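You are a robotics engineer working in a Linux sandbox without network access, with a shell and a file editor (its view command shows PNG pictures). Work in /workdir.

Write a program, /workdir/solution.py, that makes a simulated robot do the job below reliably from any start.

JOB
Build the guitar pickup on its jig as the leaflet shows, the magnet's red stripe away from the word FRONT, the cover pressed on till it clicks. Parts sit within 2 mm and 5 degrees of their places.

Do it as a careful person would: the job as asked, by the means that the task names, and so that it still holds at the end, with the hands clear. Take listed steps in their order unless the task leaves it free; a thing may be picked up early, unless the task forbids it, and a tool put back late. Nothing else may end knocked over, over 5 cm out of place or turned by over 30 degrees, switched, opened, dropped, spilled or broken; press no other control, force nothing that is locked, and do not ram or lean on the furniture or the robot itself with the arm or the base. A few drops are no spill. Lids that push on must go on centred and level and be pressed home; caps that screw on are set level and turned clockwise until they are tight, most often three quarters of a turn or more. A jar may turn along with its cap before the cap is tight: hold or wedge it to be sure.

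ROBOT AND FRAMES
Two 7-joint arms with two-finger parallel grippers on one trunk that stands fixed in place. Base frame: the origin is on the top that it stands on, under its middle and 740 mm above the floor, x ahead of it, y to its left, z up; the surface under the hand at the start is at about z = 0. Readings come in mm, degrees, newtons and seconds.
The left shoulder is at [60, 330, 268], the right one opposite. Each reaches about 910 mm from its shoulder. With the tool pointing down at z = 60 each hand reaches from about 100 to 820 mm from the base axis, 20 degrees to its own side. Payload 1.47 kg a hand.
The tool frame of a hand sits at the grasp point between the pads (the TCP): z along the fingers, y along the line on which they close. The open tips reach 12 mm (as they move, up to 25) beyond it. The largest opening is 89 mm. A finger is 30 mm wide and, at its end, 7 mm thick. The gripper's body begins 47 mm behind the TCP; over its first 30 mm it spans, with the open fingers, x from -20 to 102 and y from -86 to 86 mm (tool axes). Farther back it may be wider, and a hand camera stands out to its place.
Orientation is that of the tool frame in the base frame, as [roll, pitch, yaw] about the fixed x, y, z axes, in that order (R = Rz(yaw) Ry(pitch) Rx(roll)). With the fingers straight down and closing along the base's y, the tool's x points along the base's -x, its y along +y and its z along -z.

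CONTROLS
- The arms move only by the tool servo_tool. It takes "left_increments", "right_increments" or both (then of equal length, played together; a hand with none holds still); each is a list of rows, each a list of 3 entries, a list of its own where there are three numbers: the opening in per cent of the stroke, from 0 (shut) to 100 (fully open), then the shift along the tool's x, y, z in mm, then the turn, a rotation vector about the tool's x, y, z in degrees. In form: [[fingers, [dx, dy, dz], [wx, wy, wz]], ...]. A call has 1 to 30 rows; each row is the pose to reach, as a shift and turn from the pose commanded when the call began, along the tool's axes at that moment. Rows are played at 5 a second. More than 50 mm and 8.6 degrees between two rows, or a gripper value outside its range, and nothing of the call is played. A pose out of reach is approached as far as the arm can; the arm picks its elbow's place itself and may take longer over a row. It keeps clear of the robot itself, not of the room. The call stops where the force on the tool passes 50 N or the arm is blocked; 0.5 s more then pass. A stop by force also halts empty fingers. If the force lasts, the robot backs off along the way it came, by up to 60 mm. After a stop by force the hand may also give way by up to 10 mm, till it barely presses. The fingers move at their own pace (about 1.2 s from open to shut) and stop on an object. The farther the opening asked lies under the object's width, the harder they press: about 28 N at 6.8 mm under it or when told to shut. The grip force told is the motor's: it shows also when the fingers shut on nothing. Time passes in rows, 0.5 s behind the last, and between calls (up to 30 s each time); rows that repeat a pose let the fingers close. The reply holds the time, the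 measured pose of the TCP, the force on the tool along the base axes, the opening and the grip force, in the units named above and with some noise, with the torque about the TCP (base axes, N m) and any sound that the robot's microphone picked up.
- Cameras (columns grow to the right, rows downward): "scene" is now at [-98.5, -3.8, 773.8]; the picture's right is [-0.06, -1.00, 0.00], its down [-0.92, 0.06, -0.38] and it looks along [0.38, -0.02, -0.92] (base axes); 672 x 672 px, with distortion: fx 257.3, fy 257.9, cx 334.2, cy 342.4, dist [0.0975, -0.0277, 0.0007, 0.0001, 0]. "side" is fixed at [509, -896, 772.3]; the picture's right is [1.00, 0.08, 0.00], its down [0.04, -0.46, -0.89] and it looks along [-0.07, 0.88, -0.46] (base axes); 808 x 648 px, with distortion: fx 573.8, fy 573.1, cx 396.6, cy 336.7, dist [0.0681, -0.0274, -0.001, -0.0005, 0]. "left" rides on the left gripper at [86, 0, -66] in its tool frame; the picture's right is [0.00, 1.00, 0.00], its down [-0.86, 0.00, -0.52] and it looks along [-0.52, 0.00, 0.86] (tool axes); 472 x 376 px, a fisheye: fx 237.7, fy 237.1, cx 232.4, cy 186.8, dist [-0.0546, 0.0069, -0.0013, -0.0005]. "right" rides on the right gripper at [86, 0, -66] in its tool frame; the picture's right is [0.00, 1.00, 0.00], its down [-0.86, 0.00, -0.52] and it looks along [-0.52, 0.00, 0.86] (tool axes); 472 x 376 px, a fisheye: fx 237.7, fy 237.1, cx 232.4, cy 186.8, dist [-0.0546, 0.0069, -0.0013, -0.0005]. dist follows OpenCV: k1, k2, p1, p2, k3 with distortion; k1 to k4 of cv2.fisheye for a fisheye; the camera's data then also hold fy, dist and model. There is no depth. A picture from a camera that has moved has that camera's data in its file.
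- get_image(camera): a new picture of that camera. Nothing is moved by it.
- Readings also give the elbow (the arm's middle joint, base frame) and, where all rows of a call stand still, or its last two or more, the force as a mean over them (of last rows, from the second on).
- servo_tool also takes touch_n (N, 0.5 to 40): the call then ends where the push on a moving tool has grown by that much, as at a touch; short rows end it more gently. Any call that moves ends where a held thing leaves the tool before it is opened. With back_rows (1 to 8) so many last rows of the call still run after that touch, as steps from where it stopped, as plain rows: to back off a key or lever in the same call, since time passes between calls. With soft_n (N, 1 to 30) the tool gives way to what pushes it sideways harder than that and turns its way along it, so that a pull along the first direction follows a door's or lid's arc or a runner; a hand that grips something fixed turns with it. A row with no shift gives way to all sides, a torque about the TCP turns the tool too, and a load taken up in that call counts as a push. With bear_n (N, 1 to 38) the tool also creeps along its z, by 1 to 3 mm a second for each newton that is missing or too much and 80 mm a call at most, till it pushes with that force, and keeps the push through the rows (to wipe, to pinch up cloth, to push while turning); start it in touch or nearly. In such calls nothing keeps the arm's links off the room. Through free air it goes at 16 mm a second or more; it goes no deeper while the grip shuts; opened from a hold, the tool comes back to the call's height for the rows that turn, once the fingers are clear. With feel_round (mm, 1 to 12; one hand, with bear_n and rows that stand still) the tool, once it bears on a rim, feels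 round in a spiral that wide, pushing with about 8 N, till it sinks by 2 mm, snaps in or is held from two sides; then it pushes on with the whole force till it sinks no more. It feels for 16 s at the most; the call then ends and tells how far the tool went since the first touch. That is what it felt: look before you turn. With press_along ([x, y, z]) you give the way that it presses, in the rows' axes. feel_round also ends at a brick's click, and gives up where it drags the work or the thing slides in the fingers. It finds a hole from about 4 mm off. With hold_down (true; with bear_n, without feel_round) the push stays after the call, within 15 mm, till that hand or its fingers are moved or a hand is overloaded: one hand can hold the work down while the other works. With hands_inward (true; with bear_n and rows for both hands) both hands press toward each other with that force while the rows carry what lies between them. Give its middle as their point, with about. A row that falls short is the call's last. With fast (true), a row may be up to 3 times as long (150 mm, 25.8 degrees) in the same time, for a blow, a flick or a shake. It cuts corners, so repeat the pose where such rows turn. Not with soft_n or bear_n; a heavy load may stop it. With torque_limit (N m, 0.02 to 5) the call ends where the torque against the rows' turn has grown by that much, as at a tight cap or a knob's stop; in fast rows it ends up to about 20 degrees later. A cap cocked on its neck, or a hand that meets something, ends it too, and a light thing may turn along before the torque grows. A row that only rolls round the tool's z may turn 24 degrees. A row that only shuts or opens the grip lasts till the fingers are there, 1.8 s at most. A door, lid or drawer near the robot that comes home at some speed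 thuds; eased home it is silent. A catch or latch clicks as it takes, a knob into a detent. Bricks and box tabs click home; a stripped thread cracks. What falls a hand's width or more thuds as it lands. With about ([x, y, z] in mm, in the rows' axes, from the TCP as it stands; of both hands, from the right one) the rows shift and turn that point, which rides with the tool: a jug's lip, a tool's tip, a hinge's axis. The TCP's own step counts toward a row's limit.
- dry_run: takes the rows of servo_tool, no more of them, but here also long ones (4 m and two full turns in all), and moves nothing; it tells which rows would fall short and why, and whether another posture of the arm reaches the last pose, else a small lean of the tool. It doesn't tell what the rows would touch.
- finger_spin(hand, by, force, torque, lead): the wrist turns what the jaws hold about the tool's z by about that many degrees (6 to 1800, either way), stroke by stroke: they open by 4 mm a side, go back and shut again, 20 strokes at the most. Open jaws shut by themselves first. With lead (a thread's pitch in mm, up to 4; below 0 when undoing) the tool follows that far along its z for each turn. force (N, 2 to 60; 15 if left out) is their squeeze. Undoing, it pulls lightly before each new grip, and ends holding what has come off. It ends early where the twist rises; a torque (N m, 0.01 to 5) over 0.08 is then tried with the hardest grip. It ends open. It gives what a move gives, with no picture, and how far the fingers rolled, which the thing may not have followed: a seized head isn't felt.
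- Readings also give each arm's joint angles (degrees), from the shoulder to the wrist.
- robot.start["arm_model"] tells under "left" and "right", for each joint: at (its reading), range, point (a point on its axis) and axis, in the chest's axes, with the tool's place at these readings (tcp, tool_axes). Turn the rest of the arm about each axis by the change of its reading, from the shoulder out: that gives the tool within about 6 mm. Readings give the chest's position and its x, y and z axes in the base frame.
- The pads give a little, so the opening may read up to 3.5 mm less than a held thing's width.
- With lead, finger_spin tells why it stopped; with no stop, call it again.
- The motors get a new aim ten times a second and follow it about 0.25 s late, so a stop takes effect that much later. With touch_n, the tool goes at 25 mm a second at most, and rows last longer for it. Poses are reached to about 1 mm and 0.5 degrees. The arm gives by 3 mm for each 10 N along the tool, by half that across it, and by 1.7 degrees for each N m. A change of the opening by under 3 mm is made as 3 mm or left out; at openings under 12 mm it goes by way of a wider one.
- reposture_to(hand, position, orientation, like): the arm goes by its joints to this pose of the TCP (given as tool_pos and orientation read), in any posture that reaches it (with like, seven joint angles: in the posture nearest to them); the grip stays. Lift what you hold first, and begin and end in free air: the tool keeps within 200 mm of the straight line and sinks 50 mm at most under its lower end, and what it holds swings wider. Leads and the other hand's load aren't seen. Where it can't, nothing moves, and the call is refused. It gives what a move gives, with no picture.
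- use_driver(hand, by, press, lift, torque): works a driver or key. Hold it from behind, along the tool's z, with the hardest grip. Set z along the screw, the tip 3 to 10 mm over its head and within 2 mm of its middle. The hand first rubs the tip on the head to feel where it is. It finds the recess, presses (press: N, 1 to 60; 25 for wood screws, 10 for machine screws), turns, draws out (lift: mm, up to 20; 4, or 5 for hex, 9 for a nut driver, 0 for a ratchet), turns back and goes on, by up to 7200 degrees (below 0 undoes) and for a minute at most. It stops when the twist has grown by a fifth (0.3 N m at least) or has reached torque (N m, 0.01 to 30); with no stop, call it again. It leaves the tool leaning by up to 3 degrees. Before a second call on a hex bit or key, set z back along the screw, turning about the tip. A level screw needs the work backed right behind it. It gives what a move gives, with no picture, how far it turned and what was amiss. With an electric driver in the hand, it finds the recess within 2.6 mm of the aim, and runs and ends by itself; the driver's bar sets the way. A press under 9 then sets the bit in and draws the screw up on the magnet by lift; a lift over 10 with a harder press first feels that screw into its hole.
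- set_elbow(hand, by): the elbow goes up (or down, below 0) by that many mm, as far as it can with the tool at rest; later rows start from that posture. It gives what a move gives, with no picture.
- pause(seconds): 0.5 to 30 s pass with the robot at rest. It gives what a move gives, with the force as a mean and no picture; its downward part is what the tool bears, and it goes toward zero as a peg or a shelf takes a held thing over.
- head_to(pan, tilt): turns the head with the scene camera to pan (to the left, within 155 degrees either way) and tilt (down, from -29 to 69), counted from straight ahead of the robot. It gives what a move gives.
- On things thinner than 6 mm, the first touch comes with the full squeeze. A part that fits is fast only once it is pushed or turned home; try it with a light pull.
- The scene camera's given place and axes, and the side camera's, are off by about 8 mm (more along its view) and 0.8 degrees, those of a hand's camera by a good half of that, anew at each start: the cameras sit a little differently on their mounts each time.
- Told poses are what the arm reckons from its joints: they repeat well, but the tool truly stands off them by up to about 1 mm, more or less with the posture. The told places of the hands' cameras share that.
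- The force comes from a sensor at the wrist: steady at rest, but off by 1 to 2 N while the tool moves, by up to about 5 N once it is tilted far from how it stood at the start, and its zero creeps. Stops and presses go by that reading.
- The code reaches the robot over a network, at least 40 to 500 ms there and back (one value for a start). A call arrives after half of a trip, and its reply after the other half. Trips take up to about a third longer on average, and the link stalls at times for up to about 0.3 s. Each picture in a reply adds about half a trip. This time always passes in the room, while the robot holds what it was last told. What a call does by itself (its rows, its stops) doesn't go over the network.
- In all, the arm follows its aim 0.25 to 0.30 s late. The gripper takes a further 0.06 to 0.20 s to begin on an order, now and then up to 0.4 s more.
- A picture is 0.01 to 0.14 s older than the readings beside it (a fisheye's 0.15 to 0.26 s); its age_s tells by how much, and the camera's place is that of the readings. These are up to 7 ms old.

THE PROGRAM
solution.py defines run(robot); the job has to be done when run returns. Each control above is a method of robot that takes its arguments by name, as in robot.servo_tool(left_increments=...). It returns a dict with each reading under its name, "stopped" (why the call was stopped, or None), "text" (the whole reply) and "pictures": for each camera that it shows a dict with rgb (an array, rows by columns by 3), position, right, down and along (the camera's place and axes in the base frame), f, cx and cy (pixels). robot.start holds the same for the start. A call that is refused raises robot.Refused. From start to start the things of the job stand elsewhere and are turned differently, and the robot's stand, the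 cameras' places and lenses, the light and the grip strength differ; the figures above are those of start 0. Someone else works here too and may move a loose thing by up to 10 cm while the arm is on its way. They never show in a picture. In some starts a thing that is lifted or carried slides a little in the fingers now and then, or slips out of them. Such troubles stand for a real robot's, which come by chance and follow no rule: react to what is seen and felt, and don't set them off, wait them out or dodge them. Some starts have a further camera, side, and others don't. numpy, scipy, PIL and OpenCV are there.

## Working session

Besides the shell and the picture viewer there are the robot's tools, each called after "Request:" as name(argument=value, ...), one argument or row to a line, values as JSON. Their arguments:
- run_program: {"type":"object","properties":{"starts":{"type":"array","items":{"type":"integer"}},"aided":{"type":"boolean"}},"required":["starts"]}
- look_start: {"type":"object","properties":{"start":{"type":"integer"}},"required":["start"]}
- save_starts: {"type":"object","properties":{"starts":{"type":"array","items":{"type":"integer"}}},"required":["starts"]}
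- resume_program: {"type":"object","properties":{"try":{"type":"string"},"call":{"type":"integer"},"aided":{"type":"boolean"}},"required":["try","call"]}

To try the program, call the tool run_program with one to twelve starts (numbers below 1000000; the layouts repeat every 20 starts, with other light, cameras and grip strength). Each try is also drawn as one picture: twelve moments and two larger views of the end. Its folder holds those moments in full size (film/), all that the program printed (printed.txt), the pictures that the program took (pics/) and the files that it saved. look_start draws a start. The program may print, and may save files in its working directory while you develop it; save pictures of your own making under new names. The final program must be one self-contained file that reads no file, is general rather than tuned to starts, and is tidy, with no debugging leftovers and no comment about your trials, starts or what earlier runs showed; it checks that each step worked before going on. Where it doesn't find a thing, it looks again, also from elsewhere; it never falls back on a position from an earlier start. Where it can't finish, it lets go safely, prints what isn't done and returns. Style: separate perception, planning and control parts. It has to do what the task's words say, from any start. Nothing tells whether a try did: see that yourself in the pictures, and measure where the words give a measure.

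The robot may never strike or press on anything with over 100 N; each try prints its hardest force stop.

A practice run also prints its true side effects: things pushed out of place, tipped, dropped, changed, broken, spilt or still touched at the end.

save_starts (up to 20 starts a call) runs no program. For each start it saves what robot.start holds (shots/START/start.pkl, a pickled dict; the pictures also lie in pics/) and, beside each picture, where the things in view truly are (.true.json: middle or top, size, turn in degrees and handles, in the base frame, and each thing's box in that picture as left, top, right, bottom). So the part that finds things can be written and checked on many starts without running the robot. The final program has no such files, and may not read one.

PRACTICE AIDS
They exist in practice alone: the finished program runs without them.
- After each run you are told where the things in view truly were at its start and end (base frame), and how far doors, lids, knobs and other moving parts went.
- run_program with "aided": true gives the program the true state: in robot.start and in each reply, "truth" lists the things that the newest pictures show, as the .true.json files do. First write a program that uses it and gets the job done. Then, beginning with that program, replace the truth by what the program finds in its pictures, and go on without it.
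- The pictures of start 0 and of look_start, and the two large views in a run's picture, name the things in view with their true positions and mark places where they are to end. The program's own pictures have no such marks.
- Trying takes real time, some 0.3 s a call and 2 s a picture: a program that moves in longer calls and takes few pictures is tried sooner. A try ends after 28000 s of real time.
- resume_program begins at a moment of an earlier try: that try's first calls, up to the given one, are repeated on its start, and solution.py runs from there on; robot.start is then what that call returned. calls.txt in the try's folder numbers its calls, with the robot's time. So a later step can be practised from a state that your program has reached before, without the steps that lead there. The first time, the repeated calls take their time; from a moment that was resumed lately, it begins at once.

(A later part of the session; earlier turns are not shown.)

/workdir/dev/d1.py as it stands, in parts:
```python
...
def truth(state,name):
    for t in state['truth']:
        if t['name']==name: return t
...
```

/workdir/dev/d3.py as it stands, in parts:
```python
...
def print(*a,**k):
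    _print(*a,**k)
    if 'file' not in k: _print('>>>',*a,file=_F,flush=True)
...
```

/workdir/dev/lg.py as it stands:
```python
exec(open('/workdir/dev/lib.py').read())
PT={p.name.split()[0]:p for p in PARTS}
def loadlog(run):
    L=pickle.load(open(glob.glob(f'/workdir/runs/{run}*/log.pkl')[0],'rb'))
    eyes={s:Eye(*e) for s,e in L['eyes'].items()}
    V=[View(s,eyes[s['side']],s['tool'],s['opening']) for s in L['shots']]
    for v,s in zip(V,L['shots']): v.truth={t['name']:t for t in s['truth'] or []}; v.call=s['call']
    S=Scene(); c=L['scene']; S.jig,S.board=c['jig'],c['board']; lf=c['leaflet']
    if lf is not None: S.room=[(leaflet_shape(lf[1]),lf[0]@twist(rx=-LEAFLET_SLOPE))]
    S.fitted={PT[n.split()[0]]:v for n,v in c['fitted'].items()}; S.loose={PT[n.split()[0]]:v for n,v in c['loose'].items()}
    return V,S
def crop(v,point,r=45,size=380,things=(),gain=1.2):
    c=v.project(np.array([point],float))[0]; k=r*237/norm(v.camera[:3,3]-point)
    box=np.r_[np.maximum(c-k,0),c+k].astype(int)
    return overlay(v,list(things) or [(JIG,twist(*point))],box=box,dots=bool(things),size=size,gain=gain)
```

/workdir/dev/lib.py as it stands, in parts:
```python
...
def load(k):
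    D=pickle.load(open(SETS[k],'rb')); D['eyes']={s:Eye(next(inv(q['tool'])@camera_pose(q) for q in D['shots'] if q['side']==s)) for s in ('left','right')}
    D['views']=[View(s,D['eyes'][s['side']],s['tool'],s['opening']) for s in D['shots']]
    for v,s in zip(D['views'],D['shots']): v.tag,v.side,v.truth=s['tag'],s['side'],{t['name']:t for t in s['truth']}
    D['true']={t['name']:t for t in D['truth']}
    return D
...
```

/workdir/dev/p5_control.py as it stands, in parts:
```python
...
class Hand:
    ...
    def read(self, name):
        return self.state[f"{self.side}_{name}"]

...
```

View /workdir/v/a.png

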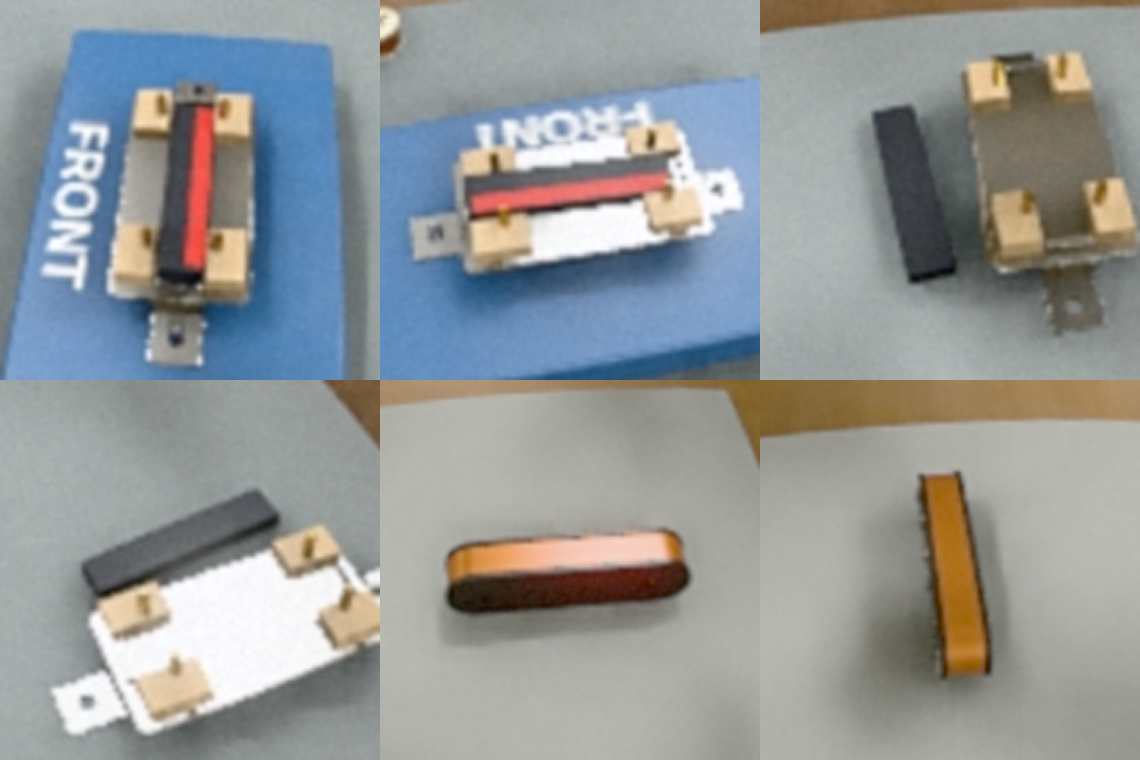

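```bash
cd /workdir/dev; cat > t11.py <<'E'
exec(open('/workdir/dev/lg.py').read())
V,S=loadlog('031_start35'); W,_=loadlog('029_start38')
ims=[crop(V[27],(295,-13,41),50),crop(V[28],(295,-13,41),50),crop(W[32],(295,85,41),50)]
cv2.imwrite('/workdir/v/a.png',np.hstack([cv2.resize(i,(400,400))[...,::-1] for i in ims]))
for v in V[24:31]: print(v.call,[ (n,t['centre'],t['yaw'],t['tilt']) for n,t in v.truth.items() if n in('pickup baseplate','bar magnet')])
E
python t11.py; sed -n '/^\[138 /,/^\[151 /p' ../runs/031_start35/log.txt | sed 's/  */ /g' | cut -c1-200; python - <<'E'
import json,glob
d=json.load(open('/workdir/start0/pics/000_scene.true.json')) if glob.glob('/workdir/start0/pics/000_scene.true.json') else None
print(str(d)[:300])
E
```

```text
119 [('pickup baseplate', [295.0, -11.0, 38.0], -90.0, 0), ('bar magnet', [340.0, 129.0, 20.0], 90.0, 0)]
131 [('pickup baseplate', [295.0, -11.0, 38.0], -90.0, 0), ('bar magnet', [295.0, -13.0, 41.0], -90.0, 7)]
134 [('pickup baseplate', [295.0, -11.0, 38.0], -90.0, 0), ('bar magnet', [295.0, -13.0, 41.0], -90.0, 7)]
139 [('pickup baseplate', [295.0, -11.0, 38.0], -90.0, 0), ('bar magnet', [295.0, -13.0, 41.0], -90.0, 7)]
145 [('pickup baseplate', [295.0, -11.0, 38.0], -90.0, 2), ('bar magnet', [295.0, -13.0, 41.0], -90.0, 8)]
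156 [('pickup baseplate', [352.0, 136.0, 20.0], -86.0, 0), ('bar magnet', [320.0, 133.0, 12.0], -81.0, 180)]
159 [('pickup baseplate', [352.0, 136.0, 20.0], -86.0, 0), ('bar magnet', [320.0, 133.0, 12.0], -81.0, 180)]
[138 188s] MOVE left magnet LAY [ 2. 0. -25.1 -0. -30. 0. ] 18.3 cost 1497 at [296.5 -13.1 68. 175.7 26.9 -91.9] to [ 339. 130.7 21.6 -180. 0. -89.5]
[139 189s] confirm magnet True 27 [294.8 -13.1 42.8 176.2 -3.1 -90.2] 0.88 true [295.0, -13.0, 41.0] y-90.0 t7
[143 192s] lower False [ 0.52 -0.32 -0.2 -0.24 0.06 0.15] [0.2 0.4 0.3] 18.8
[145 195s] load 28 [10.1 0.1 23.2 -0.3 29.9 -1.3] unbound [10.5 0.2 22.6 -0.3 29.9 -1.5] prior [10.5 0.3 23.2 -0.3 30.1 -0.1] 0.83
[150 202s] touch left [339.2 128.1 59.5 179.5 29.9 -91.1] [-0.1 0.1 1.1]
[150 202s] release [338.9 131. 34.4 179.9 -0. -89.8] 11.2 24.0
[159 214s] measure magnet True [29, 30] [ 319.6 133.8 13.6 -180. 0. 99.6] [0.95, 0.98] true [320.0, 133.0, 12.0] y-81.0 t180
[163 220s] MOVE left magnet LAY [ -0. -0. -19.7 -0. 0. 90. ] 57.7 cost 1464 at [319.6 133.8 33.3 180. 0. 9.6] to [339. 130.7 21.6 180. -0. 90.5]
[164 221s] confirm magnet True 31 [ 319.6 133.9 13.6 -180. 0. 99.1] 0.81 true [320.0, 133.0, 12.0] y-81.0 t180
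[167 223s] lower True [ 0.25 1.45 -5.17 -0.2 0.2 0.19] [-0.6 -1.1 7.6] 58.8
[167 223s] release None 58.8 2.2
>>> Trying again: the fingers met something beside the magnet.
[175 233s] measure magnet True [32, 33] [319.5 133.8 13.6 180. 0. 99.6] [0.9, 0.81] true [320.0, 133.0, 12.0] y-81.0 t180
[179 239s] MOVE left magnet LAY [ -0. -0. -19.7 0. 0. -90. ] 57.7 cost 1474 at [ 319.5 133.8 33.3 -180. 0. -170.4] to [ 339. 130.7 21.6 -180. 0. -89.5]
[180 240s] confirm magnet True 34 [319.3 134. 13.6 180. 0. 99.8] 0.96 true [320.0, 133.0, 12.0] y-81.0 t180
[182 242s] lower True [ 0.1 -0.96 -5.47 0.2 -0.3 0.02] [-1.4 -1.2 6.5] 58.4
[182 242s] release None 58.4 2.2
>>> Trying again: the fingers met something beside the magnet.
[190 252s] measure magnet True [35, 36] [319.6 133.8 13.6 180. 0. 99.4] [0.96, 0.91] true [320.0, 133.0, 12.0] y-81.0 t180
[194 259s] MOVE left magnet LAY [ 15. 0. -21.7 -0. 0. 180. ] 15.3 cost 1489 at [ 317.1 148.6 35.3 -180. -0. -80.6] to [339. 130.7 21.6 180. -0. 90.5]
[195 259s] confirm magnet True 37 [319.6 133.9 13.6 180. 0. 99.3] 0.92 true [320.0, 133.0, 12.0] y-81.0 t180
[197 261s] lower True [ 0.33 -0.39 -5.43 0.1 -0.1 -0.33] [-2. 1.3 6.3] 15.3
[197 261s] release None 15.3 0.0
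>>> Trying again: the fingers met something beside the magnet.
[205 273s] measure magnet True [38, 39] [319.8 133.6 13.6 180. 0. 99.2] [0.69, 0.9] true [320.0, 133.0, 12.0] y-81.0 t180
[209 281s] MOVE left magnet LAY [ 18. 0. -21.7 -0. 0. 0. ] 15.3 cost 1502 at [316.9 151.4 35.3 180. 0. 99.2] to [ 339. 130.7 21.6 -180. 0. -89.5]
[210 281s] confirm magnet True 40 [319.3 133.7 13.6 180. 0. 99.7] 0.83 true [320.0, 133.0, 12.0] y-81.0 t180
[213 284s] lower True [-0.16 0.69 -5.13 -0.3 0.4 -0.07] [-3.5 3.2 11.6] 15.3
[213 284s] release None 15.3 0.1
>>> Trying again: the fingers met something beside the magnet.
[221 294s] measure magnet True [41, 42] [318.3 133.3 15.1 152.3 -0.2 99.3] [0.89, 0.93] true [320.0, 133.0, 12.0] y-81.0 t180
[227 305s] MOVE left magnet LAY [ 0. 16.7 -16.4 0. 70. -90. ] 57.7 cost 17 at [ 325.4 134.4 37.4 179.8 -42.3 -170.5] to [341.3 130.7 22.2 90. 0. -89.5]
[228 306s] confirm magnet True 43 [318.1 133.6 15.1 152.3 -0.2 99.8] 0.92 true [320.0, 133.0, 12.0] y-81.0 t180
[232 308s] lower False [-0.1 -0.1 -0.14 0.15 -0.14 -0.12] [-0.2 0.2 0.6] 57.5
[234 310s] load 44 [-10. 0.1 21.5 -69.8 -0.2 89.8] unbound [-11.9 -0. 22.9 -65.5 -0.1 89.7] prior [ -9.4 0.1 21.5 -69.9 -0.2 89.8] 0.85
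[239 318s] touch left [359.4 131.2 49.2 179.8 20.1 0.4] [0.2 0.4 1.3]
[239 318s] release [342.7 130.9 32.5 90.1 0. -89.4] 50.0 27.6
[248 327s] measure magnet True [45, 46] [317.4 130.2 8.9 -0. -0. 89.6] [0.97, 1.0] true [317.0, 129.0, 12.0] y89.0 t0
[253 332s] MOVE left magnet fit [ 0. 0. 26.5 180. 0. 0. ] 18.3 cost 15 at [317.4 130.2 35.4 180. -0. 89.6] to [294.9 -10.1 36.3 -0. 0. -89.8]
[254 332s] confirm magnet True 47 [317.2 130.1 8.9 -0. -0. 89.3] 0.85 true [317.0, 129.0, 12.0] y89.0 t0
[258 334s] lower False [-0.27 0.38 -0.63 -0. 0.2 0.03] [0.1 0. 0.9] 18.8
[260 336s] load 48 [ 0.1 -0.2 27.2 -180. -0.1 -0. ] unbound [ 2.3 -0.2 25. 180. 1.7 -0.1] prior [ 0.1 -0.4 27.2 -180. -0.3 -0.1] 0.97
[264 341s] play left stopped stopped in row 14 (left hand): the held thing left the tool; the commanded pose is now the measured one heard None [ 304.6 51.1 82. -179.8 -0.2 -11.3] [0.2 0.3 0.3]
[264 341s] release [304.9 51.3 54.8 0.2 -0.1 -11.3] 1.5 0.1
>>> Trying again: the left hand did not get through (stopped in row 14 (left hand): the held thing left the tool; the commanded pose is now the measured one).
[273 350s] measure magnet True [49, 50] [306.2 61.8 8.9 -0. -0. -0.4] [0.92, 1.0] true [306.0, 61.0, 12.0] y-1.0 t0
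[278 356s] MOVE left magnet LAY [ 0. 12. 24.5 180. 0. -90. ] 57.7 cost 62 at [ 306.3 73.8 33.4 -180. -0. -90.4] to [283.4 121.2 8.9 -0. -0. 90.5]
[279 357s] confirm magnet True 51 [306.7 62.1 8.9 -0. -0. -0.3] 1.0 true [306.0, 61.0, 12.0] y-1.0 t0
[283 359s] lower False [ 0.11 0.51 -0.57 0. 0.2 -0.09] [-0.2 0.1 0.6] 58.0
[285 361s] load 52 [ 11.6 -0.3 25.3 179.8 0.1 -90.1] unbound [ 11. -0.3 25.8 176.7 0.1 -90.2] prior [ 11.7 -0.3 25.3 179.8 0.1 -90. ] 0.35
[286 362s] play left stopped stopped in row 9 (left hand): the held thing left the tool; the commanded pose is now the measured one heard None [306.2 74. 62.7 180. 0.3 -90.3] [-0.2 0. 0.4]
[286 362s] release [306.4 62.6 37.4 0.1 -0.1 -0.2] 39.2 0.0
>>> Trying again: the magnet did not come up.
[295 372s] measure magnet True [53, 54] [307.3 62.3 8.9 -0. 0. -0. ] [1.0, 1.0] true [307.0, 61.0, 12.0] y0.0 t0
[300 378s] MOVE left magnet LAY [ 0. 12. 24.5 180. 0. 90. ] 57.7 cost 72 at [ 307.3 74.3 33.4 -180. 0. 90. ] to [283.4 121.2 8.9 0. 0. -89.5]
[301 379s] confirm magnet True 55 [307.1 62.2 8.9 -0. 0. -0.1] 0.73 true [307.0, 61.0, 12.0] y0.0 t0
[304 380s] lower False [-0.27 0.46 -0.67 0.1 -0. -0.21] [0. 0. 0.4] 58.0
[306 382s] load 56 [ -13.1 -0.5 25.5 -179.6 -0.4 90.6] unbound [ -10.3 -0.5 23.4 -178.5 -0.4 90.6] prior [ -11.7 -0.5 25.5 -179.6 -0.4 90.2] 0.45
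[316 390s] lower True [ 0.35 0.26 -3.91 -0.11 -0.09 -0.02] [0.7 1.8 4.7] 50.0
[316 390s] release [283.8 120.9 8.8 -0.1 -0.1 -89.5] 50.0 27.3
[325 400s] measure magnet True [57, 58] [284.7 120.6 8.9 0. 0. -89. ] [0.96, 0.98] true [285.0, 120.0, 12.0] y-89.0 t0
[329 402s] MOVE left magnet fit [ 0. 0. 26.5 180. 0. 0. ] 18.3 cost 9 at [ 284.7 120.6 35.4 -180. 0. -89. ] to [294.9 -10.1 36.3 -0. 0. -89.8]
[330 403s] confirm magnet True 59 [284.6 120.3 8.9 0. 0. -89.1] 0.89 true [285.0, 120.0, 12.0] y-89.0 t0
[334 404s] lower False [-0.29 -0.23 -0.43 -0.2 -0.1 0.15] [-0.1 0. 0.7] 17.6
[336 406s] load 60 [ -0.2 -0.1 26.9 -179.9 0.2 -0. ] unbound [ 2.9 -0.1 23.8 -179.8 2.6 -0.1] prior [ 0.2 0.2 26.9 -179.9 0.1 -0.2] 0.95
[341 410s] follow True 61 [ -0.2 -0.1 26.9 -179.9 0.2 -0. ] unbound [ 1.5 -0.1 25.3 -179.8 1.4 0.1] side [ -0.1 -0.1 26.9 -179.9 0.2 0.2] 0.96 true [295.0, -12.0, 58.0] y-90.0 t1
[341 410s] jig [61] [294.9 -9.6 9. -0. 0. -89.7]
[355 417s] lower True [ 0.26 -0.17 -1. 0.1 -0.01 -0.19] [-0.2 1.4 6.1] 10.8
[355 417s] release [294.8 -10.2 34.8 0.1 0. -89.6] 10.8 23.7
[364 422s] jig [62, 63] [295. -9.7 9. -0. 0. -89.9]
[364 423s] offset magnet True [62, 63] [ 0.33 0.21 -0.91 2.33 -0.56 0.82] [0.95, 1.0] [0.73 0.32] true [295.0, -11.0, 38.0] y-89.0 t0
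[370 436s] measure black bobbin True [64, 65] [456. -61.5 0. 0. -0. 4. ] [0.85, 0.86] true [456.0, -62.0, 6.0] y-176.0 t0
[374 439s] MOVE left black bobbin fit [ 0. 0. 24.2 180. 0. -90. ] 66 cost 0 at [ 456. -61.5 24.2 -180. 0. -86. ] to [286.7 -10. 41.2 0. -0. 90.1]
[375 440s] confirm black bobbin True 66 [455.8 -61.4 0. -0. -0. 4. ] 0.94 true [456.0, -62.0, 6.0] y-176.0 t0
[380 442s] lower False [-0.31 0.54 0.91 -0.2 -0.1 -0.06] [-0.1 0. 0.5] 65.9
[382 443s] load 67 [ 0.3 -0.1 23.5 -179.7 0.2 -90. ] unbound [ 0. -0.1 23.6 -179.2 -0. -90.3] prior [ 0.2 -0.4 23.5 -180. 0.2 -89.9] 0.93
[387 448s] SABOTAGE black bobbin [302.1 -27.8 67.4 6.9 -0. 118.5]
[387 448s] release [301.3 -28. 66.9 7.1 0.3 118.4] 49.6 0.0
>>> Trying again: the black bobbin was dropped on purpose.
[396 467s] measure black bobbin False [68, 69] [301.3 -28. 66.9 7.1 0.3 118.4] [0.2, 0.31] true [328.0, -26.0, 34.0] y-102.0 t90
[396 467s] find black bobbin [301.84 -27.63 72.19]
[402 521s] seek black bobbin True [70, 71] [ 322.3 -24.3 34.1 -89.8 -0.1 -101.7] true [328.0, -26.0, 34.0] y-102.0 t90
[408 541s] measure black bobbin True [72, 73] [332.7 -26.5 34.1 -90. 0.2 77.9] [0.67, 0.95] true [328.0, -26.0, 34.0] y-102.0 t90
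[412 552s] MOVE left black bobbin LAY [ -0. -19.9 12.9 180. 80. -90. ] 66 cost 95 at [320.1 -23.8 54. 179.8 -10. -12.1] to [287.5 117.8 13.9 -40. -0. 90.4]
[413 552s] confirm black bobbin True 74 [332.8 -26.5 34.1 -90. 0.2 77.8] 0.9 true [328.0, -26.0, 34.0] y-102.0 t90
[417 554s] lower False [-0.24 -0.15 -0.66 -0.01 0.1 -0.05] [0. 0.2 0.3] 65.7
[419 556s] load 75 [ 8.8 -0.1 22.6 100.1 0. -90.1] unbound [ 8.4 -0. 23. 99.8 0.1 -90. ] prior [ 9.3 0.1 22.6 100.1 -0. -89.9] 0.92
[432 565s] lower True [-1.92 -0.04 -3.02 -0.03 -0.21 -0.26] [-0.5 0.7 7.5] 57.5
[432 565s] release [287.9 117.9 13.4 -39.8 -0.1 90.6] 57.5 27.1
[441 580s] measure black bobbin True [76, 77] [ 290.4 117.3 20. -180. -0. 89.8] [0.79, 0.63] true [290.0, 117.0, 15.0] y-90.0 t180
[447 592s] MOVE left black bobbin LAY [ 0. 9.7 -17.2 -0. 50. -90. ] 66 cost 125 at [300.1 117.3 37.2 180. -50. 179.8] to [269. 117.7 20. 112.1 0. -89.6]
[448 593s] confirm black bobbin True 78 [ 290. 117.9 20. -180. -0. 90.5] 0.86 true [290.0, 117.0, 15.0] y-90.0 t180
[452 595s] lower False [ 0.46 0.85 0.24 -0.04 0.2 0.12] [0.4 0. 0.1] 65.7
[454 597s] load 79 [ -7.1 0. 18.4 -50.2 -0.1 90.6] unbound [ -7.7 0. 19. -51.8 0.1 90.5] prior [ -7.3 -0.3 18.4 -50.2 -0.1 89.8] 0.84
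[458 603s] play left stopped stopped in row 12 (left hand): the held thing left the tool; the commanded pose is now the measured one heard None [ 282. 117.9 60.5 -179.5 17.9 1.4] [ 0.2 -0.1 0.4]
[458 603s] release [269.6 117.7 45.2 111.9 0.4 -89.4] 50.0 0.0
>>> Trying again: the left hand did not get through (stopped in row 12 (left hand): the held thing left the tool; the commanded pose is now the measured one).
[467 618s] measure black bobbin True [80, 81] [281.7 116.6 9. -0. -0. -92.6] [0.87, 0.93] true [282.0, 116.0, 15.0] y87.0 t0
[471 622s] MOVE left black bobbin fit [ 0. 0. 24.2 180. 0. 90. ] 66 cost 0 at [281.7 116.6 33.2 180. 0. -2.6] to [286.7 -10. 41.2 -0. 0. -89.9]
[472 622s] confirm black bobbin True 82 [281.6 116.6 9. -0. 0. -92.5] 0.89 true [282.0, 116.0, 15.0] y87.0 t0
[476 624s] lower False [ 0.58 -0.62 0.3 0. -0.2 0.12] [0.2 0.2 0.3] 65.9
[478 625s] load 83 [ -0.6 0.2 23.9 -179.7 -0. 90.1] unbound [ -0.4 0.1 23.7 -179.6 -0.3 90.3] prior [ -0.2 0.2 23.9 -179.7 0. 89.9] 0.82
[483 630s] follow True 84 [ -0.6 0.2 23.9 -179.7 -0. 90.1] unbound [ -0.5 0.1 23.8 -179.8 -0.1 90.2] side [ -0.6 0.1 23.9 -179.8 -0. 90. ] 0.89 true [288.0, -10.0, 60.0] y90.0 t0
[483 630s] jig [84] [295.2 -9.4 9. -0. 0. -89.9]
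[494 636s] lower True [ 0.24 0.13 -0.7 -0.08 -0.1 0.33] [-0.5 -0.5 5. ] 57.5
[494 636s] release [287.1 -9.9 39.4 -0.1 -0.1 -90.3] 57.5 27.0
[503 641s] jig [85, 86] [295.4 -9.8 9. -0. 0. -90. ]
[503 642s] offset black bobbin False [85, 86] [ 0.08 1.54 0.94 0.31 0.06 -0.42] [0.42, 0.28] [0.02 0.18] true [225.0, -14.0, 15.0] y90.0 t0
>>> Trying again: the black bobbin does not sit right.
[509 656s] measure black bobbin False [87, 88] [287.1 -9.9 39.4 -0.1 -0.1 -90.3] [0.29, 0.39] true [225.0, -14.0, 15.0] y90.0 t0
[509 656s] find black bobbin [287.11 -9.93 44.7 ]
[516 673s] seek black bobbin True [89, 90] [225.2 -13.3 9. -1.3 0.8 90.9] true [225.0, -14.0, 15.0] y90.0 t0
[522 689s] measure black bobbin True [91, 92] [225.1 -13.1 9. 0. -0. -89.7] [0.85, 0.79] true [225.0, -14.0, 15.0] y90.0 t0
[528 694s] MOVE left black bobbin fit [ 0. 4. 24.2 180. 0. 90. ] 66 cost 4 at [229.1 -13.1 33.2 180. -0. 0.3] to [287.2 -10.2 41.2 -0. 0. -90. ]
[529 695s] confirm black bobbin True 93 [225.2 -13.1 9. 0. 0. -90. ] 0.94 true [225.0, -14.0, 15.0] y90.0 t0
[533 696s] lower False [-0. 0.34 -0.5 0. -0.1 0.25] [0.2 0.1 0.3] 65.7
[535 698s] load 94 [ -4.1 0.1 24.8 179.7 -0. 90.2] unbound [ -3.8 0.1 24.5 179.2 -0.2 90.5] prior [ -3.9 -0.2 24.8 -179.9 -0. 90.2] 0.87
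[540 702s] follow True 95 [ -4.1 0.1 24.8 179.7 -0. 90.2] unbound [ -4.4 0.1 24.9 179.1 -0.4 90.6] side [ -4.2 0.1 24.8 179.6 -0. 90.2] 0.87 true [287.0, -11.0, 60.0] y90.0 t1
[540 702s] jig [95] [295.1 -9.6 9. -0. 0. -89.8]
[551 707s] lower True [ 0.18 -0.25 -0.87 0.01 0.04 0.12] [ 0.2 -0.5 3.3] 57.5
[551 707s] release [287. -9.7 39.6 0. 0. -90. ] 57.5 27.3
[560 713s] jig [96, 97] [295.2 -9.9 9. -0. 0. -89.8]
[560 713s] offset black bobbin False [96, 97] [-0.87 1.78 0.43 1.86 2.48 -2.06] [0.35, 0.29] [0.04 0.2 ] true [265.0, -10.0, 34.0] y97.0 t90
>>> Trying again: the black bobbin does not sit right.
[566 728s] measure black bobbin False [98, 99] [287. -9.7 39.6 0. 0. -90. ] [0.18, 0.31] true [265.0, -10.0, 34.0] y97.0 t90
[566 728s] find black bobbin [287.05 -9.66 44.87]
[573 750s] seek black bobbin True [100, 101] [270.7 -9.2 34.4 -91.4 0.2 96.7] true [265.0, -10.0, 34.0] y97.0 t90
[579 768s] measure black bobbin True [102, 103] [270.9 -9.2 34.2 90. 0.3 -83.1] [0.7, 0.83] true [265.0, -10.0, 34.0] y97.0 t90
[583 779s] MOVE left black bobbin LAY [ 0. 19.1 19.7 -180. -70. -90. ] 66 cost 92 at [ 251.4 -11.7 53.3 179.7 20. -173.2] to [225.6 117.2 11. 15. 0. -89.6]
[584 780s] confirm black bobbin True 104 [270.4 -9.5 34.2 90. 0.3 -82.8] 0.85 true [265.0, -10.0, 34.0] y97.0 t90
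[588 782s] lower False [ 0.31 -0.33 -0.23 -0.17 -0.1 -0.05] [-0.2 0.1 0.2] 65.7
[590 784s] load 105 [ -12.3 0. 25. -109.5 0.2 -90.1] unbound [ -12.7 0. 25. -107.1 0.5 -90. ] prior [ -12.1 0.2 25. -110.1 0.2 -89.9] 0.89
[602 796s] lower True [ 3.37 -0.07 -2.24 -0.14 -0.12 0.16] [-0.3 0.5 3.4] 57.5
[602 796s] release [225.6 117.1 11. 15.1 -0. -89.8] 57.5 26.9
[613 816s] measure black bobbin True [106, 107] [225.4 117.2 9. 0. 0. -90.2] [0.94, 0.89] true [226.0, 117.0, 15.0] y90.0 t0
[617 821s] MOVE right black bobbin fit [ 0. 0. 24.2 180. 0. 90. ] 66 cost 0 at [ 225.4 117.2 33.2 -180. -0. -0.2] to [287. -10.2 41.2 -0. 0. -89.9]
[618 821s] confirm black bobbin True 108 [225.6 117.1 9. 0. 0. -90.1] 0.87 true [226.0, 117.0, 15.0] y90.0 t0
[622 823s] lower False [ 0.21 0.02 0.3 -0.1 0.1 0.02] [ 0.4 0.6 -0.4] 66.4
[624 825s] load 109 [ -0.5 0.2 24.1 179.4 -0.1 90.2] unbound [ -0.6 0.2 23.9 178. -0.5 90.5] prior [ -0.3 0. 24.1 179.9 -0.1 90. ] 0.88
[629 830s] follow True 110 [ -0.5 0.2 24.1 179.4 -0.1 90.2] unbound [ -1.4 0.2 24.6 176.8 -0.3 90.3] side [ -0.6 0.2 24.1 179. -0.1 90.1] 0.89 true [287.0, -11.0, 60.0] y90.0 t0
[629 830s] jig [110] [294.7 -10.1 9. -0. 0. -90.3]
[639 836s] lower True [ 0. -0.53 -1.1 0.03 0.1 0.02] [0.8 1.2 2.2] 57.5
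[639 836s] release [286.4 -9.9 39.8 0.1 0. -90.4] 57.5 27.3
[648 843s] jig [111, 112] [294.8 -9.9 9. -0. 0. -90.1]
[648 843s] offset black bobbin False [111, 112] [ 0.87 1.07 -0.6 2.9 -0.64 -0.25] [0.37, 0.32] [0.03 0.14] true [267.0, -11.0, 34.0] y87.0 t90
>>> Trying again: the black bobbin does not sit right.
[654 857s] measure black bobbin False [113, 114] [286.4 -9.9 39.8 0.1 0. -90.4] [0.24, 0.24] true [267.0, -11.0, 34.0] y87.0 t90
[654 857s] find black bobbin [286.44 -9.85 45.09]
[661 874s] seek black bobbin True [115, 116] [272.3 -10.9 34.7 -91.2 1.4 87.3] true [267.0, -11.0, 34.0] y87.0 t90
[667 890s] measure black bobbin True [117, 118] [261.1 -10.8 34.2 90. 0.3 87.5] [0.51, 0.68] true [267.0, -11.0, 34.0] y87.0 t90
[672 900s] MOVE right black bobbin LAY [ 0. 24.5 6.7 -180. -60. -90. ] 66 cost 130 at [267.8 -11. 58.6 179.6 30. -2.7] to [261. 117.5 13.9 40. -0. 90.2]
[673 901s] confirm black bobbin True 119 [262.5 -10.7 34.2 90. 0.3 87.9] 0.82 true [267.0, -11.0, 34.0] y87.0 t90
[677 904s] lower False [-0.33 -0.16 -0.23 -0.11 -0.3 0.18] [ 0.6 0.6 -1. ] 65.7
[679 906s] load 120 [ 6.4 -0.1 25. -119.7 0.1 -90.1] unbound [ 6.3 -0. 24.8 -118.3 -0.1 -90.3] prior [ 6.8 -0. 25. -120.3 0.1 -90.2] 0.62
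[690 913s] lower True [ 2.01 -0.26 -4.32 0.14 0.17 0.1 ] [1.3 0.8 2.6] 57.5
[690 913s] release [261.4 117.8 14.7 39.8 -0.2 90.1] 57.5 27.6
[699 929s] measure black bobbin True [121, 122] [ 259.6 118.1 20. -180. -0. 89.4] [0.74, 0.84] true [259.0, 117.0, 15.0] y89.0 t180
[705 941s] MOVE right black bobbin LAY [ 0. 9.7 -17.2 -0. 50. -90. ] 66 cost 117 at [269.3 118. 37.2 180. -50. 179.4] to [249.2 138.7 20. 112.1 0. -89.8]
[706 941s] confirm black bobbin True 123 [ 259.4 118.1 20. -180. -0. 89.3] 0.79 true [259.0, 117.0, 15.0] y89.0 t180
[710 944s] lower False [ 0.43 0.23 0.51 0.36 0.3 -0.05] [ 0.7 1. -1.4] 65.9
[712 946s] load 124 [ -7.5 0. 18.2 -50.3 0.3 89.9] unbound [ -7.4 0. 18.1 -50.1 0.2 90. ] prior [ -7.4 -0. 18.2 -50.3 0.3 90. ] 0.9
[715 950s] play right stopped stopped in row 19 (right hand): the held thing left the tool; the commanded pose is now the measured one heard None [ 265. 130.6 65.2 -151.7 10.1 70.5] [ 0.6 0.9 -1. ]
[715 950s] release [253.5 123.9 50.7 118.3 27.6 -24.8] 50.4 0.0
>>> Trying again: the right hand did not get through (stopped in row 19 (right hand): the held thing left the tool; the commanded pose is now the measured one).
[724 966s] measure black bobbin True [125, 126] [ 240.1 120.5 20. -180. -0. -35.5] [0.87, 0.63] true [241.0, 120.0, 15.0] y-35.0 t180
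[731 980s] MOVE left black bobbin LAY [ 0. 9.7 -17.2 -0. 50. -90. ] 66 cost 114 at [234.5 112.6 37.2 180. -50. 54.5] to [269.3 138.8 20. 112.1 0. -89.8]
[732 980s] confirm black bobbin True 127 [ 240.3 120.2 20. -180. 0. -34.8] 0.87 true [241.0, 120.0, 15.0] y-35.0 t180
[736 982s] lower False [-0.07 -0.2 0.7 0.1 -0.2 0.17] [-0.2 0.5 0.1] 66.4
[738 984s] load 128 [ -6.6 -0.2 17.9 -49.9 -0. 90. ] unbound [ -7. -0.1 18.3 -50.8 -0. 90.2] prior [ -6.9 0.2 17.9 -49.9 0. 89.8] 0.78
[748 995s] lower True [-1.12 0.08 -3.56 0.05 -0.22 0.2 ] [-1.4 1. 4.9] 57.5
[748 995s] release [269.2 138.8 19.8 111.9 -0. -90. ] 57.5 27.1
[757 1010s] measure black bobbin True [129, 130] [262.4 138.6 16.3 90. -0.4 89.8] [0.72, 0.78] true [268.0, 138.0, 16.0] y-90.0 t90
[761 1021s] MOVE left black bobbin LAY [ 0. 19.4 15.8 -180. -80. -90. ] 66 cost 88 at [ 278.2 138.4 35.7 -179.6 10. -0.1] to [246.6 117.5 12.2 25. 0. -89.8]
[762 1022s] confirm black bobbin True 131 [262.7 138.3 16.3 90. -0.4 89.9] 0.7 true [268.0, 138.0, 16.0] y-90.0 t90
[766 1024s] lower False [ 0.14 -0.5 0.59 -0.33 -0.1 0.31] [-0.1 0.2 0.2] 65.7
[768 1026s] load 132 [-12.7 0.2 21.6 -99.8 0.3 -91. ] unbound [-14.1 0.1 22.6 -98.9 0.7 -90.3] prior [ -12.5 0.2 21.7 -100. 0.3 -90.3] 0.63
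[778 1035s] lower True [ 3.48 -0.27 -2.26 -0.13 0.33 -0.04] [-1.3 0.8 4.2] 57.5
[778 1035s] release [246.4 117.3 12.4 24.7 0.1 -89.9] 57.5 27.1
[789 1054s] measure black bobbin True [133, 134] [246.5 117.4 20. 180. -0. 89.8] [0.83, 0.84] true [247.0, 117.0, 15.0] y90.0 t180
[795 1065s] MOVE right black bobbin LAY [ 0. 13.5 -15.2 0. 60. -90. ] 66 cost 118 at [260. 117.3 35.2 180. -60. 179.8] to [259.4 138.8 20. 112.1 -0. 90.2]
[796 1065s] confirm black bobbin True 135 [246.9 117.5 20. 180. -0. 89.9] 0.74 true [247.0, 117.0, 15.0] y90.0 t180
[800 1068s] lower True [ 0.08 0.14 -0.71 -0.01 -0.3 -0.05] [2.8 0.7 1.5] 65.9
[802 1070s] load 136 [ -5.4 -0. 19.4 -59.7 0.1 90. ] unbound [ -5. 0.2 18.8 -51.4 0.1 90. ] prior [ -6.8 0. 19.5 -59.9 0.1 89.9] 0.63
[812 1078s] lower True [-0.91 0.48 -4.56 0.02 -0.35 0.25] [-0.5 0. 3.1] 57.5
[812 1078s] release [259.8 139.2 20.7 111.7 -0. 89.9] 57.5 27.1
[821 1093s] measure black bobbin True [137, 138] [268.7 138.9 16.3 90. -0.8 -90.8] [0.65, 0.78] true [263.0, 138.0, 16.0] y90.0 t90
[825 1104s] MOVE right black bobbin LAY [ 0. 18.9 12.3 90. -90. 0. ] 66 cost 82 at [ 256.4 139.4 35.2 -179.2 0. 179.2] to [247.8 117.5 13.9 40. 0. -89.8]
[826 1105s] confirm black bobbin True 139 [267.3 138.9 16.3 90. -0.8 -90.9] 0.6 true [263.0, 138.0, 16.0] y90.0 t90
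[830 1107s] lower False [-0.28 -0.62 0.02 0.07 0.1 -0.07] [ 0.4 1.3 -0.5] 65.9
[832 1109s] load 140 [-13.6 0.3 20.2 -89.8 -0.1 -89.9] unbound [-13.8 0.3 20.2 -89.1 -0.1 -90. ] prior [-12.4 0.4 20.2 -89.9 -0.1 -89.9] 0.43
[842 1117s] lower True [ 2.88 0.47 -2.31 0.05 0.02 -0.27] [-0.2 0.5 1.3] 57.5
[842 1117s] release [247.7 118. 13.5 40. 0.2 -89.6] 57.5 26.6
[851 1132s] measure black bobbin True [141, 142] [250.7 117.7 20. 180. -0. 88.1] [0.83, 0.83] true [251.0, 117.0, 15.0] y88.0 t180
[857 1144s] MOVE right black bobbin LAY [ 0. 13.5 -15.2 0. 60. -90. ] 66 cost 118 at [264.2 117.2 35.2 180. -60. 178.1] to [259.4 138.8 20. 112.1 -0. 90.2]
[858 1144s] confirm black bobbin True 143 [251. 117.6 20. 180. -0. 88.4] 0.75 true [251.0, 117.0, 15.0] y88.0 t180
[862 1146s] lower False [ 0.24 0.87 -0.23 -0.31 -0.4 -0.23] [ 0.7 1.3 -1.2] 65.7
[864 1148s] load 144 [ -6.6 -0.3 19.7 -59.5 -0.3 90. ] unbound [ -5.8 0.1 18.7 -53.1 -0.3 90.2] prior [ -6.5 -0.5 19.7 -59.6 -0.3 90.2] 0.61
[874 1156s] lower True [-0.59 0.45 -3.66 0.23 0.1 0.06] [-1.4 0.8 1.8] 57.5
[874 1156s] release [259.5 139.1 19.7 112.2 0.2 90.1] 57.5 27.5
>>> Gave up, as the black bobbin could not be fitted. Not done: the black bobbin is not fitted, the cream bobbin is not fitted, the cover is not fitted, the cover is not pressed home.
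[878 1159s] END t 1680.2
None
```

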